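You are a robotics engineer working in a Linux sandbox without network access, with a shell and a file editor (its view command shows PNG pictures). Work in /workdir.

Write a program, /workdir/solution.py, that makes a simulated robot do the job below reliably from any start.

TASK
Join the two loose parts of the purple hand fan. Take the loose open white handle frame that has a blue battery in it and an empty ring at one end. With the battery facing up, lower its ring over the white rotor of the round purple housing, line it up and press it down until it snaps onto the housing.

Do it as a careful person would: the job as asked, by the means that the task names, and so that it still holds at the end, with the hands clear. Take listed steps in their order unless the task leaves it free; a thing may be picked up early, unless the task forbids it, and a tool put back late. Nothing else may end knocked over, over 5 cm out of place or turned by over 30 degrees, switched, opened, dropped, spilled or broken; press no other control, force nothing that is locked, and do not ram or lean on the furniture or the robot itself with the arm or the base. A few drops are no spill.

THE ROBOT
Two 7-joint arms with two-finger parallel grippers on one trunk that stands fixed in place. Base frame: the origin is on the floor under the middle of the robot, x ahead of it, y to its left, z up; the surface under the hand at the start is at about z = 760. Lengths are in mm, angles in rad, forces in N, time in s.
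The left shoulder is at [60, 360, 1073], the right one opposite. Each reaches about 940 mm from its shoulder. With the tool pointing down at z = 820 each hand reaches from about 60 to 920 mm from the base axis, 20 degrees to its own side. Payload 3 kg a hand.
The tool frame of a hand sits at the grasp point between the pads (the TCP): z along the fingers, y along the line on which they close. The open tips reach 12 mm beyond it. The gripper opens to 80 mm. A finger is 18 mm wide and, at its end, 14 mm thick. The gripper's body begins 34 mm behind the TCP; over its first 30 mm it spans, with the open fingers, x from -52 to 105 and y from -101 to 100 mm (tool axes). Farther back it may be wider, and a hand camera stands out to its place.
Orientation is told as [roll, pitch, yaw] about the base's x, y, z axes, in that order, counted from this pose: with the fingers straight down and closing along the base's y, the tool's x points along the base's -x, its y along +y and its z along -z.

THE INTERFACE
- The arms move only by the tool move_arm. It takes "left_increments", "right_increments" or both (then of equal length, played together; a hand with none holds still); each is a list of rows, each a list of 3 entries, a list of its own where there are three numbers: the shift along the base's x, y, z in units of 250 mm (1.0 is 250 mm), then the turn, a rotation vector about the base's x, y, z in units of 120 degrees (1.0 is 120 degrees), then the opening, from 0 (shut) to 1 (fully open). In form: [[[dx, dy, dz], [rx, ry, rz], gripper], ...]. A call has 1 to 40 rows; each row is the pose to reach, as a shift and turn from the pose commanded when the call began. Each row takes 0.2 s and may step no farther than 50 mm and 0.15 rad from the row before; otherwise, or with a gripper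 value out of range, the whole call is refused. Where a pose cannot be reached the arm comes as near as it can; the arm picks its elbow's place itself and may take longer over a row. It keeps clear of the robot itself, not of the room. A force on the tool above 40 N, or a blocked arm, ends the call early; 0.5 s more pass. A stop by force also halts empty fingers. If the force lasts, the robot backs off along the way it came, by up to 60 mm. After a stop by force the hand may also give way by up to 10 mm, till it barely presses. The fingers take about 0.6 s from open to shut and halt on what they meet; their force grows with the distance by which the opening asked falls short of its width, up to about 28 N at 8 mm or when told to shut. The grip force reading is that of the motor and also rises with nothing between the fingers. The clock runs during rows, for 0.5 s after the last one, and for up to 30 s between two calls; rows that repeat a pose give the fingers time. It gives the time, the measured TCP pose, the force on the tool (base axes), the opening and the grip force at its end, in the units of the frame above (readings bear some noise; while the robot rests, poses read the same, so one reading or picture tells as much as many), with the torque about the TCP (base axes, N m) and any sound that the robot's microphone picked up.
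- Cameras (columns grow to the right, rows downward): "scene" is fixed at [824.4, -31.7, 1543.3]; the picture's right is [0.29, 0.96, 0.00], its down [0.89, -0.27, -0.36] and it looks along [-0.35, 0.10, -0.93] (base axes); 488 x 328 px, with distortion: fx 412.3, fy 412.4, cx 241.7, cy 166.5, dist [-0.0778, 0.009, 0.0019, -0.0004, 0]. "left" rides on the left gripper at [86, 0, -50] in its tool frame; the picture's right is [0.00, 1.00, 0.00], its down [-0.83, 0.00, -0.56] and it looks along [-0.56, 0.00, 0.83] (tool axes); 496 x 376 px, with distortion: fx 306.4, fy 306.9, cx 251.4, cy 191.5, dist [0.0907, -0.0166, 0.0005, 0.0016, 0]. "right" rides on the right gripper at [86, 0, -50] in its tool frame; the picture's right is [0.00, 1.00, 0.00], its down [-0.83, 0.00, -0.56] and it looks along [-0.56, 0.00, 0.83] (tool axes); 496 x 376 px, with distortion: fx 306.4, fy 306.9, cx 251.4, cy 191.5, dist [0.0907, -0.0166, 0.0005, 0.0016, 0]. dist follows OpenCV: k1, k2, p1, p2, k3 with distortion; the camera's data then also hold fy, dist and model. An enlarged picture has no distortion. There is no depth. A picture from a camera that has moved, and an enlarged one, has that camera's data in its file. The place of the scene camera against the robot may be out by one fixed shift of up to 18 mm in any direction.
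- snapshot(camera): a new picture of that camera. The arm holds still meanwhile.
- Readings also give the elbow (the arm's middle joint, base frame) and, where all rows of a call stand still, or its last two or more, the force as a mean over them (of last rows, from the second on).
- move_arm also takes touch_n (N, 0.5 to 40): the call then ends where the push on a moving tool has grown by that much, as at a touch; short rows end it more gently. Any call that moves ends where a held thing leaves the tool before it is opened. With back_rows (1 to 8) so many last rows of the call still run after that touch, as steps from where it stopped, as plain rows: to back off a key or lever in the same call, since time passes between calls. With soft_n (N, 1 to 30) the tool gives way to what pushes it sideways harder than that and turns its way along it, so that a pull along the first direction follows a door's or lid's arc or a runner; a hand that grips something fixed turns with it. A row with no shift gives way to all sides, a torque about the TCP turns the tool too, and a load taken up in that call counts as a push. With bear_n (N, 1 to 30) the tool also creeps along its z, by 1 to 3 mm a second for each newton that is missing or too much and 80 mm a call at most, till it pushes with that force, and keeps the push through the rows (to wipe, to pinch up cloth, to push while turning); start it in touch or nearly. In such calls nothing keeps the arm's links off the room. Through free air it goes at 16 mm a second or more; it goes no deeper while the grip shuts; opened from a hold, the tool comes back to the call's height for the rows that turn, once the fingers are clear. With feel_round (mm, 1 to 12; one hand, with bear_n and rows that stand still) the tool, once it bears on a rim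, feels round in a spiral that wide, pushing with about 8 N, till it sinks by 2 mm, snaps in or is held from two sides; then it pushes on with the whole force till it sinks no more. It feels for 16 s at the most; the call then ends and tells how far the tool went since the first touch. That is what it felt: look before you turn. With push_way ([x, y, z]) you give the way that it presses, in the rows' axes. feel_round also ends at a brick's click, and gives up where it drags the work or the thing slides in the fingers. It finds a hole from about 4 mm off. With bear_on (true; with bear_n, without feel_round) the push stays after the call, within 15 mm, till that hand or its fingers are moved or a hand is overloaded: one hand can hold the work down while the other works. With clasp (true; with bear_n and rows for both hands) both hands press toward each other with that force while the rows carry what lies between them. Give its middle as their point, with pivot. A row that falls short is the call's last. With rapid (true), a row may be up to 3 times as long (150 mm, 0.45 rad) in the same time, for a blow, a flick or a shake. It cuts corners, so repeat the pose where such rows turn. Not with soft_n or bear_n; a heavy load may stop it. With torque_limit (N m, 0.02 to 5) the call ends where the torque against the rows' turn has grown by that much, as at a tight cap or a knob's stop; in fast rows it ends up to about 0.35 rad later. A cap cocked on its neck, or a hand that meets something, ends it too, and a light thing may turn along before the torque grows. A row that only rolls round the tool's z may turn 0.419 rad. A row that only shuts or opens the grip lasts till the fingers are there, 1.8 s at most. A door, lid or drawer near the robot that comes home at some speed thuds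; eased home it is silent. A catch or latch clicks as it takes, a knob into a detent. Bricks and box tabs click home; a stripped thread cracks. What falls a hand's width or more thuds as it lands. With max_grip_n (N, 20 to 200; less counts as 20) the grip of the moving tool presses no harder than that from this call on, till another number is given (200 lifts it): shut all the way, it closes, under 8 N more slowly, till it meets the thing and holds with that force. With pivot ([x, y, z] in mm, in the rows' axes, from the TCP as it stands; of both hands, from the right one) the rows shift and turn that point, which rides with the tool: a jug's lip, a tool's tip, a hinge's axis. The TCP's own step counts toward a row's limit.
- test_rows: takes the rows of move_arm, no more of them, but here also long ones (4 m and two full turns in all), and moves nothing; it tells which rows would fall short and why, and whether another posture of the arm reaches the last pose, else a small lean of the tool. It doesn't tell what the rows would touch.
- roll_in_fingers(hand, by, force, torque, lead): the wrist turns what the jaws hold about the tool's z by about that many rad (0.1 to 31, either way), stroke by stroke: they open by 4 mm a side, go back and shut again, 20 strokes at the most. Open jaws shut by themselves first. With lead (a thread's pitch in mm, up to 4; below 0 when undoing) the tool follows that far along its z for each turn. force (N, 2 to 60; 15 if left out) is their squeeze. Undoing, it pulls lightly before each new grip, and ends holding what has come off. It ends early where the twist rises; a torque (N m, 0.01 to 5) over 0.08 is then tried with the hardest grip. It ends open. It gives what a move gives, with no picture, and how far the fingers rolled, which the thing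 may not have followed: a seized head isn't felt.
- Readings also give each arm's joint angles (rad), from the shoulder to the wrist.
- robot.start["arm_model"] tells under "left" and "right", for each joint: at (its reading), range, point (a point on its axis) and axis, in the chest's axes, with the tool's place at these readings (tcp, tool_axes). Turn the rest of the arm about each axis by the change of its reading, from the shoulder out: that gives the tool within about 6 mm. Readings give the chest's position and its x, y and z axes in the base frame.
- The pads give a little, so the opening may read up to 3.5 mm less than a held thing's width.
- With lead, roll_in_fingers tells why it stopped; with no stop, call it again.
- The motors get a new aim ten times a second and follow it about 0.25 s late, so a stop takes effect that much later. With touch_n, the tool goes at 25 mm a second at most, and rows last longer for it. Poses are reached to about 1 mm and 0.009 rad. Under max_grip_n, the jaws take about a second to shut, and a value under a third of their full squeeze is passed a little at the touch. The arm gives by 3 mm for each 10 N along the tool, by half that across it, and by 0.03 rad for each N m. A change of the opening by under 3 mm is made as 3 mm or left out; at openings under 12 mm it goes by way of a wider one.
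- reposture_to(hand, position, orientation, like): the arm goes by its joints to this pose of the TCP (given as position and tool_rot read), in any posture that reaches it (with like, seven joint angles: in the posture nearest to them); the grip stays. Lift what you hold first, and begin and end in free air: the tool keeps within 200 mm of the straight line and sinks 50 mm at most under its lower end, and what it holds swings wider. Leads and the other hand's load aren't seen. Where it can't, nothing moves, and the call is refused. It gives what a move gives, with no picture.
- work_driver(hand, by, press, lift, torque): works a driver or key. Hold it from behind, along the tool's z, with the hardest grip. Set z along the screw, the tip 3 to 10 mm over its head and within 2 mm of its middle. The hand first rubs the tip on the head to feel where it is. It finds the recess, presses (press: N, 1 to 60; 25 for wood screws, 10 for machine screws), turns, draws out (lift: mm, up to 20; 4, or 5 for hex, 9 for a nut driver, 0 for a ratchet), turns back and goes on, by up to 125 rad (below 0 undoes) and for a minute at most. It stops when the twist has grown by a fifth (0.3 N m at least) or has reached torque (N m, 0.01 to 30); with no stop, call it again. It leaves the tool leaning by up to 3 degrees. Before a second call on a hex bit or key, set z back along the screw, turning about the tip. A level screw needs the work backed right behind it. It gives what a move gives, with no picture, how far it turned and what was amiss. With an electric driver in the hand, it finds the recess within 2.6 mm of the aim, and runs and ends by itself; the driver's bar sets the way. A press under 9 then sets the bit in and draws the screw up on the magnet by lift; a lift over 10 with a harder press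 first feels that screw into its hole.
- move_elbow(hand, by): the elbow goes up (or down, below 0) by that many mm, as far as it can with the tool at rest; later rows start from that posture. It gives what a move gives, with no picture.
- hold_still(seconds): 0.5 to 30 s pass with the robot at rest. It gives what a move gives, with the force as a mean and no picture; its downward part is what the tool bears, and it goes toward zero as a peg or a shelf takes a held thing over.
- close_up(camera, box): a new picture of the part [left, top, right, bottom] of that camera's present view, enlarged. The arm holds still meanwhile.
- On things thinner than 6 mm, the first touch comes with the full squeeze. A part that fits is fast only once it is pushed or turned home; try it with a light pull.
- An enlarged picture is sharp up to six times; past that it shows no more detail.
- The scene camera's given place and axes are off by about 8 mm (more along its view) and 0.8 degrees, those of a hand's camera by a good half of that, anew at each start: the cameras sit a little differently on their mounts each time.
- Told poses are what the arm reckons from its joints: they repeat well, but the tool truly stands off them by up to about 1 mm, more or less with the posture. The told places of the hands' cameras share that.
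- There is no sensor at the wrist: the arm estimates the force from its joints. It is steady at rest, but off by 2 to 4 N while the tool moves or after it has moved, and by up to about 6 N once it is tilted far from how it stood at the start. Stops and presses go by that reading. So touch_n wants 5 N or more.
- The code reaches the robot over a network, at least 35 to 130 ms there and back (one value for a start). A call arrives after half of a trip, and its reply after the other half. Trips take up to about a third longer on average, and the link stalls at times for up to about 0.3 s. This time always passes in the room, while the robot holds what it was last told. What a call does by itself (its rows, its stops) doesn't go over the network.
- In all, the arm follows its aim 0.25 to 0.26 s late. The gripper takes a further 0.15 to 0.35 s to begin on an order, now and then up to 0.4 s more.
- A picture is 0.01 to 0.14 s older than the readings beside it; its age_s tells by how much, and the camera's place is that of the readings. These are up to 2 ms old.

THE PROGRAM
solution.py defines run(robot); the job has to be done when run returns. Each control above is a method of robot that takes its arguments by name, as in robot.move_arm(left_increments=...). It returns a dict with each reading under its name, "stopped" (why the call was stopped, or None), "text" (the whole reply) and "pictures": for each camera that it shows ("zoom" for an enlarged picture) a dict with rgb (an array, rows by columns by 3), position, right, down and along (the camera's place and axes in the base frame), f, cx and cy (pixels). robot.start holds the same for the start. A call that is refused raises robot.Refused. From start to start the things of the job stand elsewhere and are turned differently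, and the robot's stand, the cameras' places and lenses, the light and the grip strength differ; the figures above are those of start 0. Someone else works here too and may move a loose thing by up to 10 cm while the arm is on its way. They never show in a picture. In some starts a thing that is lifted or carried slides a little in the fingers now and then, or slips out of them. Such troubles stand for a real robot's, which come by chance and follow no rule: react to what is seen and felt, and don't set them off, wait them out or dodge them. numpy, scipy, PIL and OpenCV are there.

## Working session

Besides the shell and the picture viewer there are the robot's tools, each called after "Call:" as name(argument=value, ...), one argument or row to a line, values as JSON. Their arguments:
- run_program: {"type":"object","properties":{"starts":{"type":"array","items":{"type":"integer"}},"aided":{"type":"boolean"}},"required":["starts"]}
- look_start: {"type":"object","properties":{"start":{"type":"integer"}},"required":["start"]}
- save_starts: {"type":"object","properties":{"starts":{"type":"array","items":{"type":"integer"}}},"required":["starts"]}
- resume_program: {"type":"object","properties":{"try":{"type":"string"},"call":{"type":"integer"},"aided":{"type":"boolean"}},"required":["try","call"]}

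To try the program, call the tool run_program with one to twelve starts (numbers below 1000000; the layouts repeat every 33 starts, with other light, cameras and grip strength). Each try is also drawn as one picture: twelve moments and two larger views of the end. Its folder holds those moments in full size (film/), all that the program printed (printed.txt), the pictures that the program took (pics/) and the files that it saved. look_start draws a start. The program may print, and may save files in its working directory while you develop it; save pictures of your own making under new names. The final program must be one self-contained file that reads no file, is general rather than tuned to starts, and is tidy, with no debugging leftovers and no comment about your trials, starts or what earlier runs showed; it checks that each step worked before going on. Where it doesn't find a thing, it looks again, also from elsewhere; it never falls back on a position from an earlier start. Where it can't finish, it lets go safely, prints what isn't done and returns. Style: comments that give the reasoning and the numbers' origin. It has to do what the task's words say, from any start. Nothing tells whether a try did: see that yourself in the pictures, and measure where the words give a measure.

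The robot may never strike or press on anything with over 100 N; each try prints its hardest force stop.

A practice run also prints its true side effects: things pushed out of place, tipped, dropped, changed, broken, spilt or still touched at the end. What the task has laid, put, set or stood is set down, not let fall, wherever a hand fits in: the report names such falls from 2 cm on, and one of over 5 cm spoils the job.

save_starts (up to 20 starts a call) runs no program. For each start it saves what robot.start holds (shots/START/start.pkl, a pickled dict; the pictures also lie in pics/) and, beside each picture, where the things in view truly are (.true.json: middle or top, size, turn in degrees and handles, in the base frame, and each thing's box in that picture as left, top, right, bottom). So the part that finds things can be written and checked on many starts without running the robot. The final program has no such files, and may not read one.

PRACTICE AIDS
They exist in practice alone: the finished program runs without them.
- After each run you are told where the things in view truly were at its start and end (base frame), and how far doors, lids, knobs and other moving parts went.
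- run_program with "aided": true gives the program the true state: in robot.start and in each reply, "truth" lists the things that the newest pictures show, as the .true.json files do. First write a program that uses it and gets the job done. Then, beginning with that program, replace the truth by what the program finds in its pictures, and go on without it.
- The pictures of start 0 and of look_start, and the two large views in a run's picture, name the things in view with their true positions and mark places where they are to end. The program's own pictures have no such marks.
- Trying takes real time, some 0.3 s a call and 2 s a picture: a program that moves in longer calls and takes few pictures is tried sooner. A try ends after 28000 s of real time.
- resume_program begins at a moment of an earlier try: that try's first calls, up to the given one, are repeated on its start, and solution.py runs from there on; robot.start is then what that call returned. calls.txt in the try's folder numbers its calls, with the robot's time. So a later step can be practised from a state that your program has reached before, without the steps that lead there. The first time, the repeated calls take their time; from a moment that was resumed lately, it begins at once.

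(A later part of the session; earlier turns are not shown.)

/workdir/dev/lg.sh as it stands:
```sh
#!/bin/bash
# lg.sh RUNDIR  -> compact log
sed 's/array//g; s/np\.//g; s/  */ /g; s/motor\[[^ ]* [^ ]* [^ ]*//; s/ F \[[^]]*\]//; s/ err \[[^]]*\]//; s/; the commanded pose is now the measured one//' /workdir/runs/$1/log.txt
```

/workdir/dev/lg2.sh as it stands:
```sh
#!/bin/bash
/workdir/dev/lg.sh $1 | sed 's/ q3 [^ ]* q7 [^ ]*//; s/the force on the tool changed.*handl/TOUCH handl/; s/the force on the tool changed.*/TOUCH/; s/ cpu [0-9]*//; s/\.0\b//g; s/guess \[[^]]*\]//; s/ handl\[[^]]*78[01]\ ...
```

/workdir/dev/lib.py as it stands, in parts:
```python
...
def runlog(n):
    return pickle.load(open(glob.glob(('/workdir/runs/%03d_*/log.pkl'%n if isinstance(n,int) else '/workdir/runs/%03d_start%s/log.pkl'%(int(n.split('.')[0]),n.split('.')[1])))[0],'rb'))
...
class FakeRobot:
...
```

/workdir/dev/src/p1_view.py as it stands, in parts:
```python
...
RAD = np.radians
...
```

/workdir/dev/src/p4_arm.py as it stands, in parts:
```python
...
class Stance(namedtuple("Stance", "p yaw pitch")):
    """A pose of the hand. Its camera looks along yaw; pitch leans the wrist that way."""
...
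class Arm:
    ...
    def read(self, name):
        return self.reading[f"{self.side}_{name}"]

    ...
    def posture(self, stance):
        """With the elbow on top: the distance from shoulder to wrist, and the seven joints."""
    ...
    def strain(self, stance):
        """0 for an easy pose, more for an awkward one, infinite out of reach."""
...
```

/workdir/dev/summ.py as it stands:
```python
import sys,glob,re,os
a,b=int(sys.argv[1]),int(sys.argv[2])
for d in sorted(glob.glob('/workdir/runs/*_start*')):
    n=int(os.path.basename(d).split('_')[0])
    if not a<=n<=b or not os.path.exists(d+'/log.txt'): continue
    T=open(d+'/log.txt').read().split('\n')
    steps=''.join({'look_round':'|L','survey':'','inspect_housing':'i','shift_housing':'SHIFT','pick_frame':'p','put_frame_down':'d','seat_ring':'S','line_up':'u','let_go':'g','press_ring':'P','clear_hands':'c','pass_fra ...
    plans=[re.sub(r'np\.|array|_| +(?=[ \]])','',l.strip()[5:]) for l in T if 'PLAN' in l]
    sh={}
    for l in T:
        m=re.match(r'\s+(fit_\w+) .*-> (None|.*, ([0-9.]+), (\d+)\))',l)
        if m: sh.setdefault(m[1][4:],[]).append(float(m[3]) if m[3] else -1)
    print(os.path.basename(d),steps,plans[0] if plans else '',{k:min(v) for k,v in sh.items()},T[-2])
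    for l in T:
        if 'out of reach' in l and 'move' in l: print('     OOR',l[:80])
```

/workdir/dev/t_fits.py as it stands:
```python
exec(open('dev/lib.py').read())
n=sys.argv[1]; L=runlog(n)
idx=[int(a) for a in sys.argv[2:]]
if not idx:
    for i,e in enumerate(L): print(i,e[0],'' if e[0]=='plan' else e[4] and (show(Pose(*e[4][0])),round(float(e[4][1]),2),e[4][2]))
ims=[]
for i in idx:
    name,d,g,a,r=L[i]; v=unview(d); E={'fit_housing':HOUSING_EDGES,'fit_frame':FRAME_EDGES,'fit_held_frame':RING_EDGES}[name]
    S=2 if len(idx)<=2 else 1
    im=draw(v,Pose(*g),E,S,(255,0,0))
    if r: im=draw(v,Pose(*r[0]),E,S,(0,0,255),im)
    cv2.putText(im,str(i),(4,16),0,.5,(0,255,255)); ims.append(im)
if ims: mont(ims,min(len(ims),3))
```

```bash
cd /workdir && python dev/summ.py 31 31 | cut -c1-150;  dev/lg2.sh 031_start32 150 | sed -n '/EXPERIMENT/,$p' | sed 's/handl\[702[^ ]* [^ ]* [^ ]*//' | grep -v "^ move.*gap 80\|learn" | head -90
```

```text
031_start11 |LiRELAYpdc|R|LipuSgvc|RFLATdg|LipuSgPvvc (12.0, 'right', 0, False, None) room 0 {'housing': 0.88, 'frame': 0.73, 'held_frame': 0.64} end 
031_start20 |Lipucdg|Lipc|R|LipuSgPvvc (1.5, 'left', -7, True, None) room 0 {'housing': -1, 'frame': 0.92, 'held_frame': 0.85} end t 243.6 cpu 58
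031_start23 |Lipc|R|LiRELAYpdc|R|LiRELAYpdgpdgc|RFLATdc|R|LipuSgPvvc (0.0, 'right', 0, True, None) room 0 {'housing': 0.88, 'frame': 0.73, 'held_frame
031_start27 |Lipuc|RFLATcdg|RFLATdg|LipuSgPvvc (3.8, 'left', 14, True, None) room 0 {'housing': 0.87, 'frame': 0.58, 'held_frame': 0.76} end t 299.4 c
031_start32 |Lipdgc|R|LiRELAYpdgpc|R|LiRELAYpdgpucdg|LipuScgPvc|RFLATdgFLATdg|Lipc|R|Lipucdg|Lipcdg|LipuScgPvc (6.4, 'left', -13, True, None) room 0 {
031_start42 |Lipc|R|Lic|R|Lic (0.0, 'right', 0, True, None) room 0 {'housing': 0.94, 'frame': 0.85} end t 242.3 cpu 20
031_start43 |Lipcdg|LipuSgPvvc (4.3, 'left', 7, True, None) room 0 {'housing': 0.88, 'frame': 0.84, 'held_frame': 0.84} end t 164.6 cpu 33
031_start53 |Lipc|R|LipuSgPvvc (1.5, 'left', -7, True, None) room 0 {'housing': 0.94, 'frame': 0.89, 'held_frame': 0.75} end t 167.7 cpu 37
031_start56 |Lipucddd|RFLATgc|RFLATgc|RFLATgc|RFLATdgFLATgc|RFLATgc|RFLATdgFLATgc|RFLATgc|RFLATdg|Lic|R|Lic (0.0, 'right', 0, True, None) room 0 {'hou
031_start60 |Lipc|R|LipuSgPvvc (3.9, 'left', 14, True, None) room 0 {'housing': 0.92, 'frame': 0.83, 'held_frame': 0.87} end t 191.9 cpu 39
031_start7 |LiRELAYpdgpugPvc|RFLATdg|Lic|LipuSgPvvc (13.5, 'right', 0, False, None) room 0 {'housing': 0.89, 'frame': 0.86, 'held_frame': 0.74} end t 
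031_start9 |Lipc|R|LipugPvc|RFLATdg|LipuSgPvvc (0.0, 'right', 0, True, None) room 0 {'housing': 0.88, 'frame': 0.63, 'held_frame': 0.8} end t 241.6 cp
EXPERIMENT beside [75, -54]
put_frame_down t 49.8
carry t 49.8
 move l 11 [551.49 282.42 791.58] [-107.44 -13. ] gap 33.1  handl[554, 287, 790]/-17/2 
 move l 7 [551.49 282.42 776.39] [-107.44 -13. ] gap 33.1 stopped in row 5 (left hand): TOUCH 
let_go t 54.1
 move l 5 [557.2 283.6 796.5] [-107.31 -12.78] gap 45.8  handl[558, 288, 772]/-17/3 
 move l 6 [557.2 283.6 831.5] [-107.31 -12.78] gap 46.1  handl[558, 288, 772]/-17/3 
clear_hands t 58.3
 move l 4 [557.2 283.6 870.18] [-107.31 -12.78] gap 46.1  handl[558, 288, 772]/-17/3 
recover_frame t 59.7
 battery (([ 570.9 , 339.19, 760.18, 0. , 0. , -105.95]), -1)
 battery (([ 571.43, 339.19, 760.18, 0. , 0. , -106.14]), -1)
 fit_frame  -> (([ 572.43, 338.97, 760.2 , 1.63, -2.52, -106.35]), 0.93, 266)
look_round t 66.9
inspect_housing t 74.7
 fit_housing  -> (([ 492.65, 282.17, 759.56, -0.01, 0.01, -103.54]), 0.92, 196)
 fit_housing  -> (([ 492.24, 282.12, 760.28, -0. , -0.01, -103.53]), 0.97, 183)
 PLAN (14.4, 'left', 7, False, None) room 0
pass_frame_on t 81.7
 REST (([ 577.28, 268.47, 759.97, 0. , 0. , -108. ]), 'left', 0, 124)
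pick_frame t 81.7
 fit_frame  -> (([ 573.14, 339.31, 759.73, 0.01, -0.07, -106.5 ]), 0.81, 266)
 move l 3 [537.94 220.44 845.47] [-106.49 0. ] gap 46.1  handl[558, 288, 772]/-17/3 
 move l 2 [537.94 220.44 800.47] [-106.49 0. ] gap 46.1  handl[558, 288, 772]/-17/3 
 move l 6 [537.94 220.44 775.47] [-106.49 0. ] gap 45.8 stopped in row 6 (left hand): TOUCH 
 move l 2 [538.8 220.4 780.4] [-106.57 -0.11] gap 46.1  handl[558, 288, 772]/-17/3 
 move l 5 [538.8 220.4 780.4] [-106.57 -0.11] gap 33.1  handl[558, 289, 772]/-16/3 
put_frame_down t 99.4
carry t 99.4
 move l 7 [538.96 150.54 794.34] [-108. 0.] gap 33.1  handl[560, 218, 786]/-18/3
 move l 8 [538.96 150.54 774.47] [-108. 0.] gap 33.1 stopped in row 8 (left hand): TOUCH handl[560, 218, 774]/-18/3
let_go t 103.8
 move l 5 [538.8 150.3 776.8] [-108. 0.4] gap 46.1  handl[561, 218, 773]/-18/2
 move l 6 [538.8 150.3 811.8] [-108. 0.4] gap 46.1  handl[561, 218, 773]/-18/2
 PLAN (2.4, 'left', 7, True, None) room 0
pick_frame t 107.1
 fit_frame  -> (([ 576.71, 268.07, 764.59, -0.02, 0.02, -107.7 ]), 0.86, 266)
 move l 3 [559.57 214.31 846.45] [-107.7 7. ] gap 46.1  handl[561, 218, 773]/-18/2
 move l 2 [559.57 214.31 801.45] [-107.7 7. ] gap 46.1  handl[561, 218, 773]/-18/2
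 move l 6 [559.57 214.31 776.45] [-107.7 7. ] gap 46.1  handl[561, 218, 773]/-18/2
 move l 5 [559.57 214.31 776.45] [-107.7 7. ] gap 33.1  handl[560, 218, 773]/-18/2
carry t 115.7
 move l 10 [479.36 227.62 831.48] [-103.53 7. ] gap 0 stopped in row 6 (left hand): the held thing left the tool  handl[538, 231, 773]/-22/2
clear_hands t 117.3
 move l 4 [511.6 222.2 869.94] [-105.24 7.1 ] gap 0  handl[538, 231, 773]/-22/2
recover_frame t 118.7
 battery (([ 555.54, 279.26, 759.94, 0. , 0. , -111.6 ]), -1)
 move l 6 [535.04 157.65 921.31] [-75. 34.14] gap 79.8  handl[538, 231, 773]/-22/2
 battery (([ 556.52, 279.47, 759.94, 0. , 0. , -111.8 ]), -1)
 fit_frame  -> (([ 557.5 , 279.99, 764.01, 1.6 , 1. , -111.72]), 0.92, 266)
look_round t 125.5
inspect_housing t 133.5
 move l 8 [520.94 249.59 861.31] [-45. 34.14] gap 79.8  handl[538, 231, 773]/-22/2 
 fit_housing  -> (([ 491.95, 281.96, 759.34, -0.01, 0.01, -103.45]), 0.93, 196)
 move l 17 [497.83 284.33 872.35] [30. 10.] gap 79.8  handl[538, 231, 773]/-22/2 
 fit_housing  -> (([ 492.2 , 282.2 , 759.5 , 0.01, -0.01, -103.38]), 0.97, 183)
 PLAN (14.4, 'left', 7, False, None) room 0
pass_frame_on t 140.7
 REST (([ 578.46, 268.07, 759.96, 0. , 0. , -114. ]), 'left', 0, 70)
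pick_frame t 140.7
 move l 20 [532.53 231.7 870.16] [-102. 8.] gap 79.8  handl[538, 231, 773]/-22/2 
 move l 4 [535.68 226.91 852.07] [-114. 12.] gap 79.8  handl[538, 231, 773]/-22/2 
 fit_frame  -> (([ 557.63, 279.42, 763.56, 0.01, 0.01, -111.78]), 0.93, 266)
 move l 3 [531.5 214.07 845.47] [-111.79 0. ] gap 45.8  handl[538, 231, 773]/-22/2 
 move l 2 [531.5 214.07 800.47] [-111.79 0. ] gap 45.8  handl[538, 231, 773]/-22/2 
 move l 6 [531.5 214.07 775.47] [-111.79 0. ] gap 45.8 stopped in row 6 (left hand): TOUCH 
 move l 2 [531.7 214.2 780.5] [-112.01 0. ] gap 45.8  handl[538, 231, 773]/-22/2 
 move l 5 [531.7 214.2 780.5] [-112.01 0. ] gap 33.1  handl[538, 231, 774]/-22/2 
put_frame_down t 158.6
carry t 158.6
 move l 5 [549.98 204.13 794.54] [-114. 0.] gap 33.1  handl[557, 221, 788]/-24/2 
 move l 8 [549.98 204.13 774.46] [-114. 0.] gap 33.1 stopped in row 7 (left hand): TOUCH 
let_go t 162.1
 move l 5 [550.2 203.8 780.9] [-113.79 0.11] gap 46.1  handl[557, 220, 773]/-24/3 
 move l 6 [550.2 203.8 815.9] [-113.79 0.11] gap 46.1  handl[557, 220, 773]/-24/3 
 PLAN (2.4, 'left', 7, True, None) room 0
pick_frame t 165.4
 fit_frame  -> (([ 578.03, 268.47, 763.55, -0.02, 0.01, -113.37]), 0.88, 266)
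 move l 3 [555.73 216.83 846.46] [-113.37 7. ] gap 46.1  handl[557, 220, 773]/-24/3
 move l 2 [555.73 216.83 801.46] [-113.37 7. ] gap 46.1  handl[557, 220, 773]/-24/3
 move l 6 [555.73 216.83 776.46] [-113.37 7. ] gap 46.1  handl[557, 220, 773]/-24/3
 move l 5 [555.73 216.83 776.46] [-113.37 7. ] gap 33.1  handl[557, 220, 773]/-23/3
carry t 174.1
 move l 9 [478.85 227.57 831.47] [-103.41 7. ] gap 33.1 ('ring-h', ([ 0.31, 0.04, 54.5 , 0.23, 0. , -0.14]))  handl[479, 231, 828]/-13/3
lower_ring t 176.5
line_up t 176.5
 fit_held_frame  -> (([ 491.93, 282.76, 818.4 , -0.43, 2.4 , -103.53]), 0.87, 180)
 fit_housing  -> (([ 492.54, 281.31, 758.28, -0.01, 0.01, -102.73]), 0.89, 105)
 move l 2 [480.29 226.52 830.37] [-102.61 4.6 ] gap 33.1 ('ring-h', ([-0.22, -0.31, 55.23, -0.54, -0.07, 0.12]))  handl[480, 230, 827]/-12/2 handl[702
```

View /workdir/runs/031_start32/film.png

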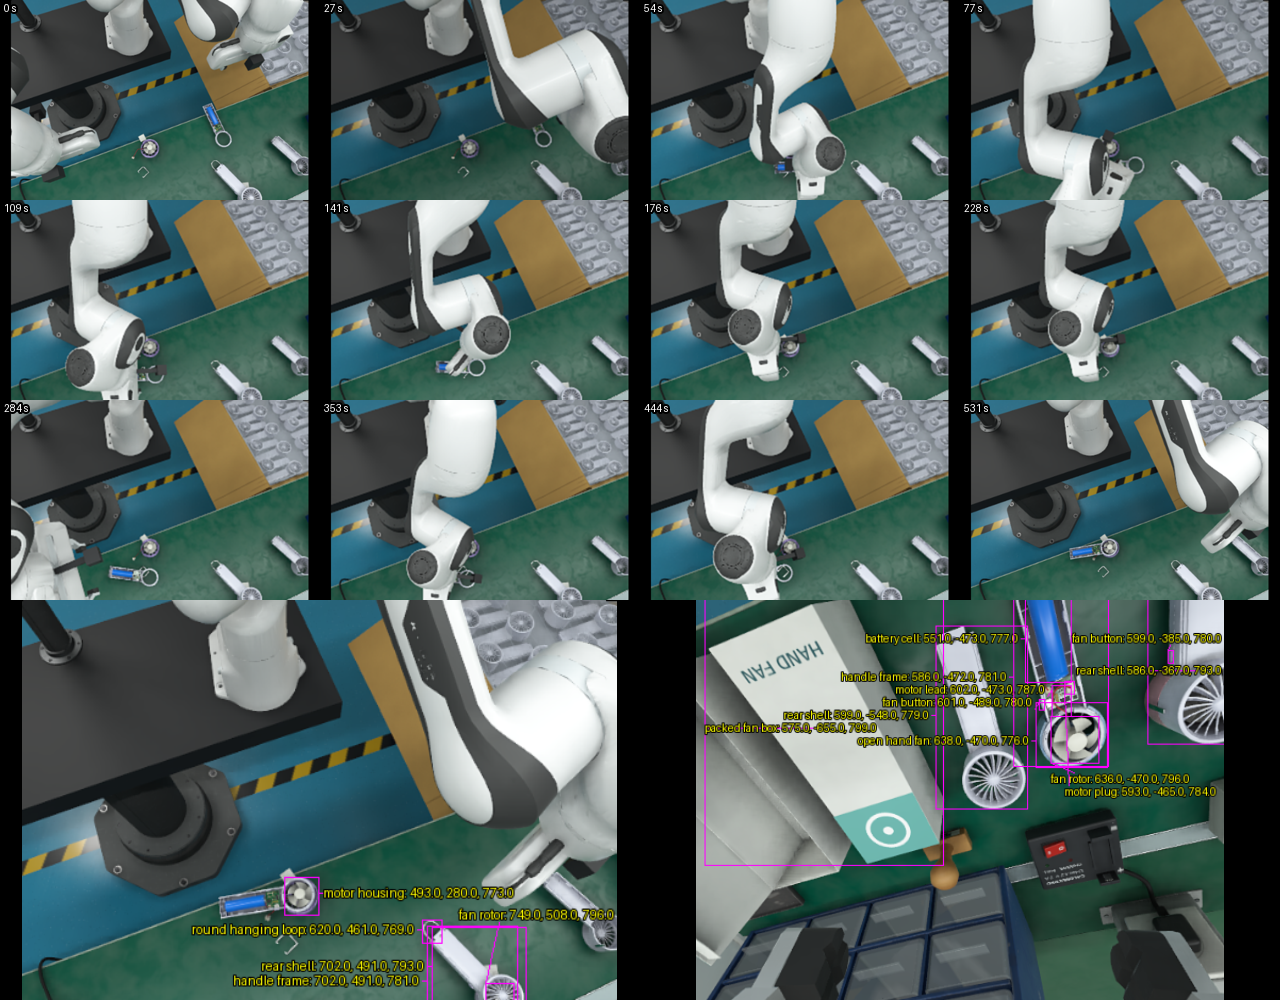

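```bash
cd /workdir && dev/lg2.sh 031_start32 190 | sed -n '/^line_up t 176/,$p' | sed 's/handl\[702.*//' | grep -v "^ move.*gap \(80\|79\)\|learn\|battery\|^carry\|^clear\|^inspect" | sed -n '5,62p' | cut -c1-175
```

```text
 fit_held_frame  -> (([ 492.14, 281.77, 814.87, -1.05, -0.13, -102.61]), 0.94, 180)
 fit_housing  -> (([ 492.62, 281.45, 758.47, -0.01, 0.01, -102.71]), 0.88, 92)
 REST (([ 558.07, 235.94, 759.96, 0. , 0. , -117.61]), 'left', 7, 56)
put_frame_down t 177.6
 move l 9 [532.12 186.31 792.46] [-117.61 7. ] gap 33.1  handl[533, 189, 789]/-28/3
 move l 7 [532.12 186.31 775.47] [-117.61 7. ] gap 33.1  handl[533, 189, 773]/-28/2
let_go t 182.5
 move l 5 [532.12 186.31 775.47] [-117.61 7. ] gap 46.1  handl[533, 189, 771]/-28/0
 move l 6 [532.12 186.31 810.47] [-117.61 7. ] gap 46.1  handl[533, 189, 771]/-28/0
 move l 5 [532.12 186.31 869.95] [-117.61 7. ] gap 46.1  handl[533, 189, 771]/-28/0
look_round t 187.6
 fit_housing  -> (([ 492.26, 281.86, 758.56, -0.01, 0.01, -102.75]), 0.94, 196)
 fit_housing  -> (([ 492.76, 281.73, 759.19, 0.02, 0.02, -102.83]), 0.97, 183)
 PLAN (2.4, 'left', 7, True, None) room 0
pick_frame t 206.5
 fit_frame  -> (([ 557.46, 236. , 759. , -0. , -0.05, -117.71]), 0.85, 266)
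 move l 3 [531.47 186.48 846.53] [-117.71 7. ] gap 46.1  handl[533, 189, 771]/-28/0
 move l 2 [531.47 186.48 801.53] [-117.71 7. ] gap 46.1  handl[533, 189, 771]/-28/0
 move l 6 [531.47 186.48 776.53] [-117.71 7. ] gap 46.1  handl[533, 189, 771]/-28/0
 move l 5 [531.47 186.48 776.53] [-117.71 7. ] gap 33.1  handl[533, 190, 771]/-28/0
 move l 10 [479.9 227.19 831.52] [-102.79 7. ] gap 33.1 ('ring-h', ([ 0.16, -0.41, 54.98, 0.23, -0.23, -0.05]))  handl[480, 231, 826]/-13/0 
lower_ring t 227.1
line_up t 227.1
 fit_held_frame  -> (([ 492.06, 282.18, 814.2 , 0.16, 0.24, -102.84]), 0.94, 180)
 fit_housing  -> (([ 492.43, 281.35, 758.66, -0.01, 0.01, -102.76]), 0.89, 98)
 move l 3 [480.38 226.41 826.58] [-102.71 6.76] gap 33.1 ('ring-h', ([ 0.53, 0.31, 49.28, 0.16, 0.24, -0.14]))  handl[480, 229, 821]/-13/0 
 move l 6 [480.36 227.03 805.53] [-102.58 6.52] gap 33.1 ('ring-h', ([-0.6 , -0.23, 27.69, 0.04, -0.16, -0.01]))  handl[480, 231, 800]/-13/1 
 move l 2 [480.46 226.35 800.68] [-102.57 6.68] gap 33.1 ('ring-h', ([ 0.29, 0.33, 22.79, -0.07, -0.16, 0. ]))  handl[480, 230, 795]/-13/1 
 move l 2 [480.17 226.66 797.73] [-102.57 6.84] gap 33.1 ('ring-h', ([ 0.41, 0.3 , 19.99, 0.04, -0.16, -0.01]))  handl[480, 230, 792]/-13/1 
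seat_ring t 232.2
 move l 6 [479.97 227.08 790.59] [-102.57 7. ] gap 33.1 ('ring-h', ([-0.1 , -0.12, 16.02, -0.01, 0.59, 0.34]))  handl[480, 230, 787]/-12/0 
 fit_held_frame  -> (([ 492.28, 281.5 , 776.31, -0.1 , 0.24, -102.42]), 0.94, 180)
let_go t 234.1
 move l 5 [479.97 227.08 790.59] [-102.57 7. ] gap 46.1  handl[480, 229, 782]/-12/9 
 move l 6 [479.97 227.08 825.59] [-102.57 7. ] gap 46.1  handl[480, 229, 782]/-12/9 
 move l 4 [479.97 227.08 870.02] [-102.57 7. ] gap 46.1  handl[480, 229, 782]/-12/9 
press_ring t 239.5
see_frame_on_housing t 239.5
 fit_frame  -> (([ 491.53, 281.14, 779.62, -1.03, 7.41, -102.28]), 0.98, 186)
 move l 4 [492.57 285.21 828.48] [-102.28 8. ] gap 46.1  handl[480, 229, 782]/-12/9 
 move l 3 [492.57 285.21 812.48] [-102.28 8. ] gap 46.1  handl[480, 229, 782]/-12/9 
 move l 20 [492.57 285.21 782.91] [-102.28 8. ] gap 46.1 stopped in row 11 (left hand): TOUCH 
 move l 5 [492.57 285.21 833.48] [-102.28 8. ] gap 46.1  handl[480, 228, 783]/-13/9 
 move l 4 [492.57 285.21 870.02] [-102.28 8. ] gap 46.1  handl[480, 228, 783]/-13/9 
recover_frame t 250
 fit_frame  -> (([ 491.72, 279.38, 779.97, 0.85, 7.24, -102.35]), 0.85, 266)
lay_frame_flat t 256.9
 move l 9 [473.76 197.32 832.34] [-102.35 14. ] gap 62.1  handl[480, 228, 783]/-13/9
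 move l 12 [473.76 197.32 777.34] [-102.35 14. ] gap 62.1  handl[480, 228, 783]/-13/9
 move l 5 [473.76 197.32 777.34] [-102.35 14. ] gap 33.1  handl[480, 228, 782]/-12/9
 move l 5 [473.76 197.32 785.34] [-102.35 14. ] gap 33.1 ('ring-h', ([ 0.73, 0.34, 7.2 , -0. , 0. , -0.07]))  handl[480, 228, 790]/-12/9
 ALONG False
 move l 11 [473.76 197.32 822.34] [-102.35 14. ] gap 33.1 ('ring-h', ([ 1.02, 0.4 , 44.5 , -0. , 0. , -0.07]))  handl[480, 228, 827]/-12/9
 REST (([ 572.68, 248.62, 760.01, 0. , 0. , -117.35]), 'left', 14, 84)
put_frame_down t 271.9
 move l 10 [534.09 174.01 806.28] [-117.35 14. ] gap 33.1  handl[549, 201, 811]/-28/9
 move l 11 [534.09 174.01 776.34] [-117.35 14. ] gap 33.1  handl[549, 201, 782]/-28/9
let_go t 277.8
```

```bash
cd /workdir && python - <<'P'
exec(open('dev/lib.py').read())
L=runlog('31.32')
E=[x for x in L if x[0].startswith('fit')]
for i,e in enumerate(E):
    if 12<i<30: print(i,e[0],e[4] and round(float(e[4][1]),2),end='; ')
P
dev/lg.sh 031_start32 | sed -n '/^seat_ring t 232/,/^let_go/p' | cut -c1-260; grep -A3 "^seat_ring t 232" runs/031_start32/log.txt | cut -c1-200; python dev/t_fits.py 31.32 19 22 24 25
```

```text
13 fit_held_frame 0.87; 14 fit_housing 0.89; 15 fit_held_frame 0.94; 16 fit_housing 0.88; 17 fit_housing 0.94; 18 fit_housing 0.97; 19 fit_frame 0.85; 20 fit_held_frame 0.94; 21 fit_housing 0.89; 22 fit_held_frame 0.94; 23 fit_frame 0.98; 24 fit_frame 0.85; 25 fit_frame 0.94; 26 fit_frame 0.93; 27 fit_housing 0.96; 28 fit_housing 0.99; 29 fit_frame 0.85; seat_ring t 232.2 cpu 39
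 COOLER ((452.0, 274.0, 762.0), -75.0, 0)
 move l 6 [479.97 227.08 790.59] [-102.57 7. ] gap 33.1 q3 0.382 q7 -0.897 ('ring-h', ([-0.1 , -0.12, 16.02, -0.01, 0.59, 0.34]))  handl[480.0, 230.0, 787.0]/-12.0/0 handl[702.0, 491.0, 781.0]/-70.0/7
 fit_held_frame guess [ 492.33 281.48 776.04 -0.01 0.59 -102.42] -> (([ 492.28, 281.5 , 776.31, -0.1 , 0.24, -102.42]), 0.94, 180)
clear_hands t 234.1 cpu 39
let_go t 234.1 cpu 39
seat_ring t 232.2 cpu 39
   COOLER ((452.0, 274.0, 762.0), -75.0, 0)
     move l 6 [479.97 227.08 790.59] [-102.57    7.  ] err [ 0.23 -0.38  2.11] F [1.2, -1.7, 5.1] gap 33.1 q3 0.382 q7 -0.897   ('ring-h', array([-0.1 , -0.12, 16.02, -0.01,  0.59,  0.34])) motor[492.
   fit_held_frame guess [ 492.33  281.48  776.04   -0.01    0.59 -102.42] -> (array([ 492.28,  281.5 ,  776.31,   -0.1 ,    0.24, -102.42]), 0.94, 180)
```

View /workdir/dev/m.png

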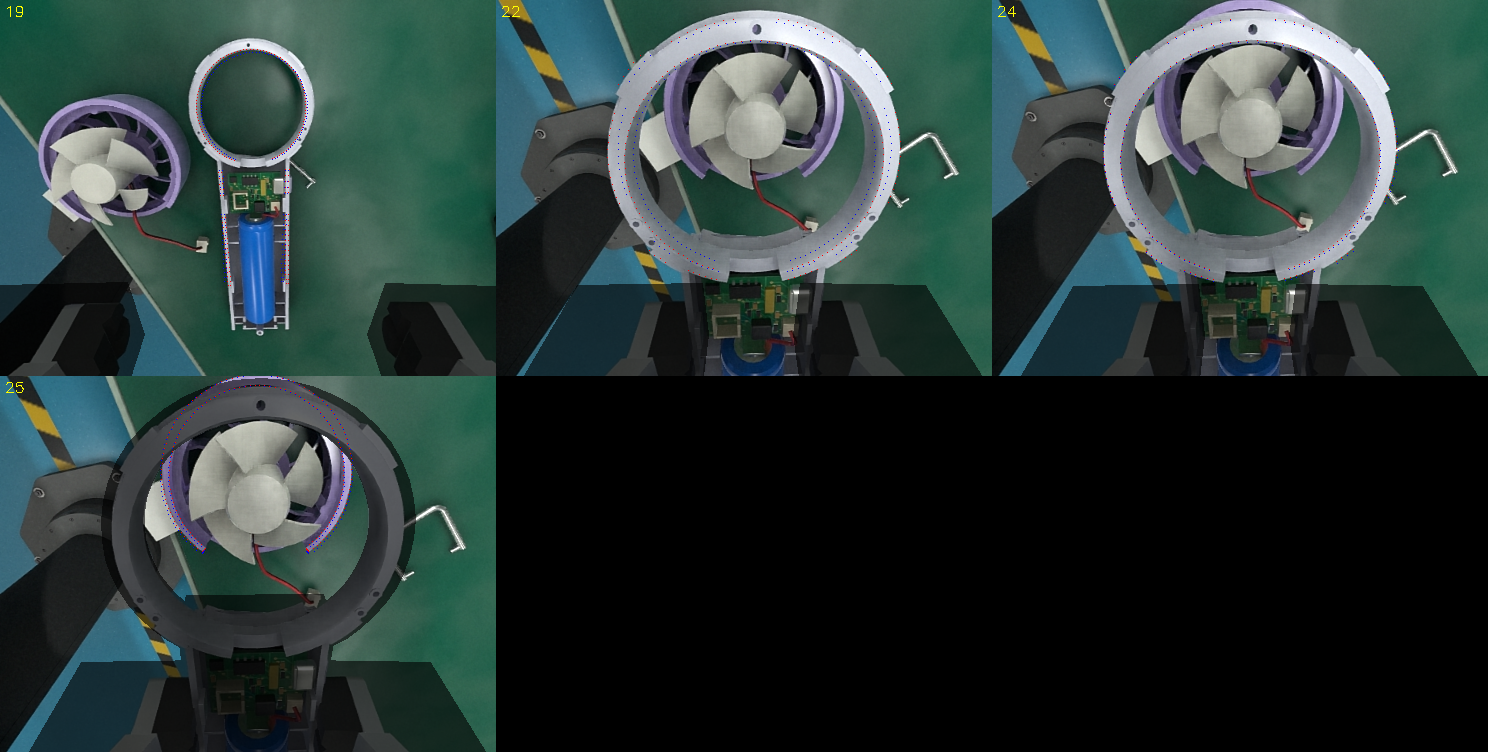

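```bash
cd /workdir && python - <<'P'
exec(open('dev/lib.py').read())
r=FakeRobot(32); a=Arm(r,'left')
for z in (831,790):
  for pit in (0,4.6,7,10,14,-7,-13):
    s=Stance(np.array([480,227,z*1.]),RAD(-102.6),RAD(pit)); st,j=a.posture(s); print(z,pit,round(st),np.array(j),a.strain(s))
print(np.array(r.start['arm_model']['left']['range']))
P
grep -n "joint angles" runs/031_start32/calls.txt | head -2; head -c 600 runs/031_start32/calls.txt
```

```text
831 0 354 [ 0.31  0.19  0.    2.59 -0.    0.36 -1.48] 0.0
831 4.6 357 [ 0.3   0.19  0.    2.58 -0.22  0.38 -1.29] 0.0
831 7 360 [ 0.31  0.19  0.    2.58 -0.31  0.4  -1.19] 0.0
831 10 364 [ 0.31  0.2   0.    2.56 -0.42  0.43 -1.09] 0.0
831 14 370 [ 0.33  0.2   0.    2.54 -0.54  0.48 -0.97] 0.0
831 -7 356 [ 0.31  0.19  0.    2.59  0.34  0.37 -1.8 ] 0.0
831 -13 362 [ 0.3   0.19  0.    2.57  0.58  0.42 -2.02] 0.0
790 0 361 [ 0.31  0.32  0.    2.57 -0.    0.25 -1.48] inf
790 4.6 365 [ 0.29  0.32  0.    2.56 -0.29  0.28 -1.22] inf
790 7 368 [ 0.29  0.32  0.    2.55 -0.41  0.31 -1.11] 0.0
790 10 373 [ 0.29  0.32  0.    2.53 -0.54  0.35 -0.99] 0.0
790 14 380 [ 0.31  0.33  0.    2.51 -0.66  0.41 -0.86] 0.0
790 -7 365 [ 0.33  0.32  0.    2.56  0.45  0.28 -1.9 ] inf
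790 -13 374 [ 0.32  0.32  0.    2.53  0.72  0.35 -2.15] 0.0
[[-2.86  2.86]
 [-1.73  1.73]
 [-2.86  2.86]
 [ 0.1   3.04]
 [-2.86  2.86]
 [-0.58  3.12]
 [-3.65  2.08]]
1 5.4 s move_arm
2 8.1 s move_arm
3 8.2 s snapshot
4 9.4 s move_arm
5 9.5 s snapshot
6 10.9 s move_arm
7 11.0 s snapshot
8 13.3 s move_arm
9 13.4 s close_up
10 20.8 s move_arm
11 20.9 s close_up
12 24.4 s move_arm
13 24.5 s snapshot
14 25.7 s move_arm
15 25.8 s snapshot
16 27.1 s move_arm
17 27.2 s snapshot
18 35.4 s move_arm
19 37.2 s move_arm
20 37.3 s snapshot
21 39.0 s move_arm
22 40.0 s move_arm
23 41.8 s move_arm
24 43.7 s move_arm
25 48.4 s move_arm
26 49.8 s move_arm
27 52.5 s move_arm
28 54.1 s move_arm
29 56.6 s move_arm
30 58.3 s move_arm
31 59.7 s move_arm
32 62.2 s move_arm
33 62.
```

View /workdir/runs/031_start56/film.png

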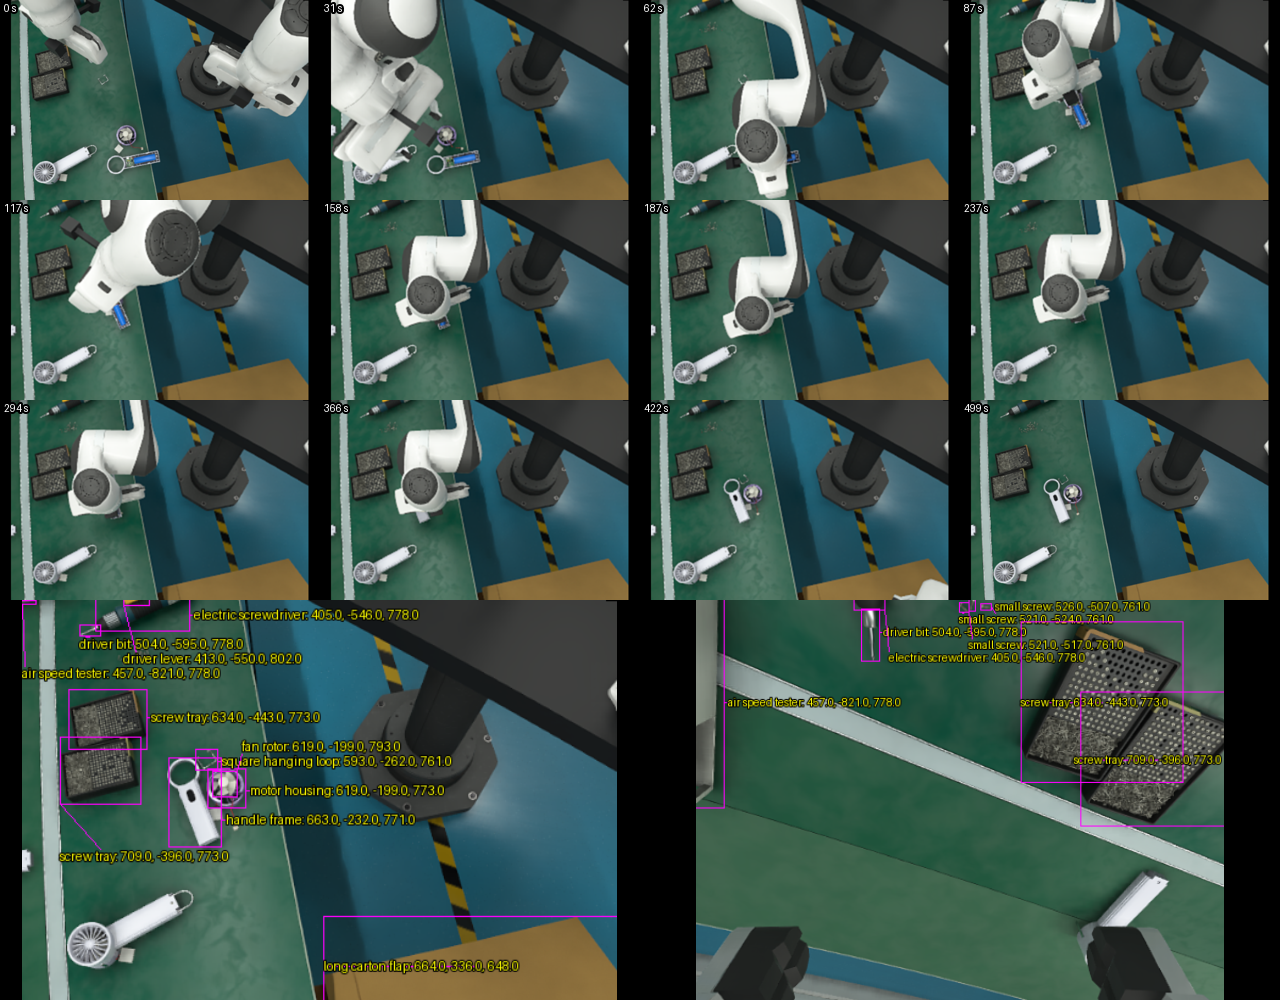

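```bash
cd /workdir && dev/lg2.sh 031_start56 190 | sed -n '/EXPERIMENT/,$p' | sed 's/handl\[879.*//; s/(.ring-h[^)]*))//; s/stopped in row//' | grep -v "^ move.*gap \(80\|79\)\|learn\|^carry\|^clear\|^inspect" | sed -n '5,50p' | cut -c1-135;  dev/lg2.sh 031_start42 190 | sed -n '/EXPERIMENT/,$p' | head -12 | cut -c1-150
```

```text
 move r 2 [712.37 -68.53 830.55] [60.98 -1. ] gap 33.2  handl[710, -72, 825]/151/1
 move r 5 [712.37 -68.53 830.55] [60.98 -1. ] gap 60  handl[711, -62, 813]/147/34
 move r 5 [712.37 -68.53 830.55] [60.98 -1. ] gap 33.2 click  handl[715, -64, 812]/150/34
 REST (([ 601.54, -231.81, 760.31, 0. , 0. , 61. ]), 'right', 0, 56)
put_frame_down t 75.5
 move r 14 [ 628.69 -182.83 790.9 ] [61. 0.] gap 33.2  14 (right hand): the force on the tool passed its limit at 45 N (the readings ar
 REST (([ 599. , -237.76, 760.31, 0. , 0. , 61.38]), 'right', 0, 56)
put_frame_down t 79.4
 move r 4 [ 625.82 -188.6 790.9 ] [61.38 0. ] gap 33.6  3 (right hand): the force on the tool passed its limit at 40 N (the readings ar
 REST (([ 604.6 , -234.08, 760.31, 0. , 0. , 61.5 ]), 'right', 0, 56)
put_frame_down t 81.2
 move r 4 [ 631.31 -184.87 790.9 ] [61.5 0. ] gap 33.6  4 (right hand): the force on the tool passed its limit at 43 N (the readings ar
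 move r 19 [ 643.7 -174.5 760.32] [61.3 -1.32] gap 33.6  3 (right hand): TOUCH handl[649, -167, 813]/152/5
 move r 5 [ 644.2 -174.5 813.7] [61.31 -1.49] gap 45.2  handl[648, -161, 808]/148/30
 move r 5 [ 644.2 -174.5 870.32] [61.31 -1.49] gap 45.6  handl[648, -161, 808]/148/29
recover_frame t 87.3
 battery (([ 620.14, -206.99, 760.32, 0. , 0. , 59.04]), 1)
 battery (([ 621.48, -208.1 , 760.32, 0. , 0. , 59.04]), 1)
 fit_frame  -> None
 fit_frame  -> None
lay_frame_flat t 94.3
 move r 6 [ 657.49 -148.07 832.64] [59.04 14. ] gap 61.6  handl[648, -161, 808]/148/29
 move r 12 [ 657.49 -148.07 777.64] [59.04 14. ] gap 61.6  handl[649, -161, 808]/149/29
 move r 5 [ 657.49 -148.07 777.64] [59.04 14. ] gap 10.8  handl[649, -161, 808]/148/28
let_go t 108.2
 move r 5 [ 657.49 -148.07 777.64] [59.04 14. ] gap 45.6  handl[649, -161, 807]/149/28
 move r 6 [ 657.49 -148.07 812.64] [59.04 14. ] gap 45.6  handl[649, -161, 807]/148/29
 move r 5 [ 657.49 -148.07 870.32] [59.04 14. ] gap 45.6  handl[649, -161, 807]/148/29
recover_frame t 113.6
 battery (([ 619.98, -208.37, 760.32, 0. , 0. , 58.39]), 1)
 battery (([ 620.91, -207.27, 760.32, 0. , 0. , 57.99]), 1)
 fit_frame  -> None
 fit_frame  -> None
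lay_frame_flat t 120.8
 move r 8 [ 658.01 -147.91 832.64] [57.99 14. ] gap 61.6  handl[649, -161, 807]/148/29
 move r 12 [ 658.01 -147.91 777.64] [57.99 14. ] gap 61.6  handl[649, -161, 807]/149/28
 move r 5 [ 658.01 -147.91 777.64] [57.99 14. ] gap 10.8  handl[649, -160, 807]/148/28
let_go t 135.4
 move r 5 [ 658.01 -147.91 777.64] [57.99 14. ] gap 45.6  handl[649, -160, 807]/148/28
 move r 6 [ 658.01 -147.91 812.64] [57.99 14. ] gap 45.6  handl[650, -161, 807]/147/29
 move r 5 [ 658.01 -147.91 870.32] [57.99 14. ] gap 45.6  handl[650, -161, 807]/147/29
recover_frame t 141
 battery (([ 620.38, -207.31, 760.32, 0. , 0. , 57.99]), 1)
 battery (([ 619.49, -206.09, 760.32, 0. , 0. , 56.31]), 1)
 fit_frame  -> None
 fit_frame  -> None
EXPERIMENT side [35, 40]
 move r 2 [754.16 -18.43 815.71] [135.61 0. ] gap 33.1  handl[758, -22, 810]/-135/0
clear_hands t 55.6
recover_frame t 55.6
 battery None
 battery None
 battery None
 move l 15 [ 743.35 44.77 1012.17] [75. 34.14] gap 79.9  handl[713, -64, 770]/36/180
 battery None
look_round t 73.8
inspect_housing t 83.2
 move r 8 [ 764.15 -267.9 861.57] [-75. 34.14] gap 79.9 
```

```bash
cd /workdir && cat > dev/t_slips.py <<'P'
import glob,re,os,sys,numpy as np
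n=0;runs=0
for d in sorted(glob.glob('/workdir/runs/*_start*')):
    if not os.path.exists(d+'/log.txt') or int(os.path.basename(d)[:3])<int(sys.argv[1]): continue
    T=open(d+'/log.txt').read().split('\n'); runs+=1
    H=None
    for i,l in enumerate(T):
        m=re.search(r'motor\[([^\]]*)\]',l)
        if m: H=np.array(eval(m[1]))
        if 'held thing left' in l:
            rows=int(l.split()[2]); row=int(re.search(r'row (\d+)',l)[1])
            nx=next(x for x in T[i+1:]+['move [0 0 0]'] if 'move' in x)
            P=np.array([float(v) for v in re.search(r'\[([^\]]*)\]',l)[1].split()])+np.array([float(v) for v in re.search(r'err \[([^\]]*)\]',l)[1].split()])
            hs=[(np.array(eval(a)),b,c) for a,b,c in re.findall(r'handl\[([^\]]*)\]/([^/]*)/(\d+)',nx+l)]
            hs=[h for h in hs if np.linalg.norm((h[0]-P)[:2])<70]
            print(os.path.basename(d),f'{row}/{rows}','h%d'%(P[2]-776),'d%d'%np.linalg.norm((P-H)[:2]) if H is not None else '',hs and 'z%d tilt%s'%(hs[0][0][2],hs[0][2]),end=' | '); n+=1
print(n,runs)
P
python dev/t_slips.py 18
```

```text
021_start6 6/20 h60 d87 z782 tilt89 | 023_start11 5/17 h16 d142 z771 tilt0 | 023_start11 6/20 h84 d163 z771 tilt0 | 023_start5 6/10 h17 d134 z771 tilt0 | 023_start5 4/20 h19 d149 z771 tilt0 | 023_start8 4/20 h15 d221 z771 tilt0 | 025_start17 7/15 h17 d115 z771 tilt0 | 025_start17 6/14 h16 d143 z771 tilt0 | 026_start10 9/20 h16 d113 z771 tilt0 | 026_start13 5/19 h16 d330 z771 tilt0 | 026_start13 4/13 h20 d335 z771 tilt0 | 027_start19 14/20 h51 d70 z772 tilt3 | 027_start27 3/3 h56 d58 z787 tilt12 | 028_start26 4/19 h16 d287 z771 tilt0 | 028_start26 4/17 h16 d281 z771 tilt0 | 028_start27 12/20 h15 d166 z771 tilt0 | 029_start67 4/14 h16 d291 z771 tilt0 | 029_start67 5/19 h23 d236 z771 tilt0 | 029_start69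 19/19 h18 d113 z771 tilt0 | 029_start69 8/17 h52 d57 z771 tilt0 | 029_start73 8/15 h15 d268 z771 tilt0 | 029_start73 6/20 h18 d247 z771 tilt0 | 029_start75 6/15 h24 d161 z771 tilt0 | 029_start75 5/12 h33 d129 z771 tilt1 | 030_start10 11/20 h28 d89 z771 tilt0 | 030_start10 5/16 h40 d80 z771 tilt0 | 030_start20 6/20 h17 d333 z771 tilt0 | 030_start20 10/20 h16 d207 z771 tilt0 | 030_start27 7/20 h18 d217 z771 tilt0 | 030_start32 7/20 h17 d174 z771 tilt0 | 030_start32 12/20 h53 d41 z771 tilt0 | 030_start5 5/20 h14 d81 z770 tilt0 | 030_start5 7/20 h16 d84 z771 tilt0 | 030_start8 5/15 h17 d307 z771 tilt0 | 030_start8 4/20 h20 d255 z771 tilt0 | 030_start9 9/15 h38 d123 z771 tilt1 | 031_start11 5/14 h16 d338 z835 tilt10 | 031_start20 4/20 h16 d200 z771 tilt0 | 031_start23 6/14 h43 d72 z771 tilt0 | 031_start23 5/18 h56 d49 z771 tilt0 | 031_start23 11/13 h35 d78 z771 tilt0 | 031_start27 7/11 h32 d86 z783 tilt10 | 031_start32 6/10 h52 d61 z773 tilt2 | 031_start32 5/10 h45 d79 z773 tilt2 | 031_start32 5/10 h42 d86 z771 tilt2 | 031_start53 2/2 h45 d393 z771 tilt0 | 031_start60 3/3 h48 d294 z771 tilt0 | 031_start9 9/15 h41 d118 z772 tilt1 | 48 95
```

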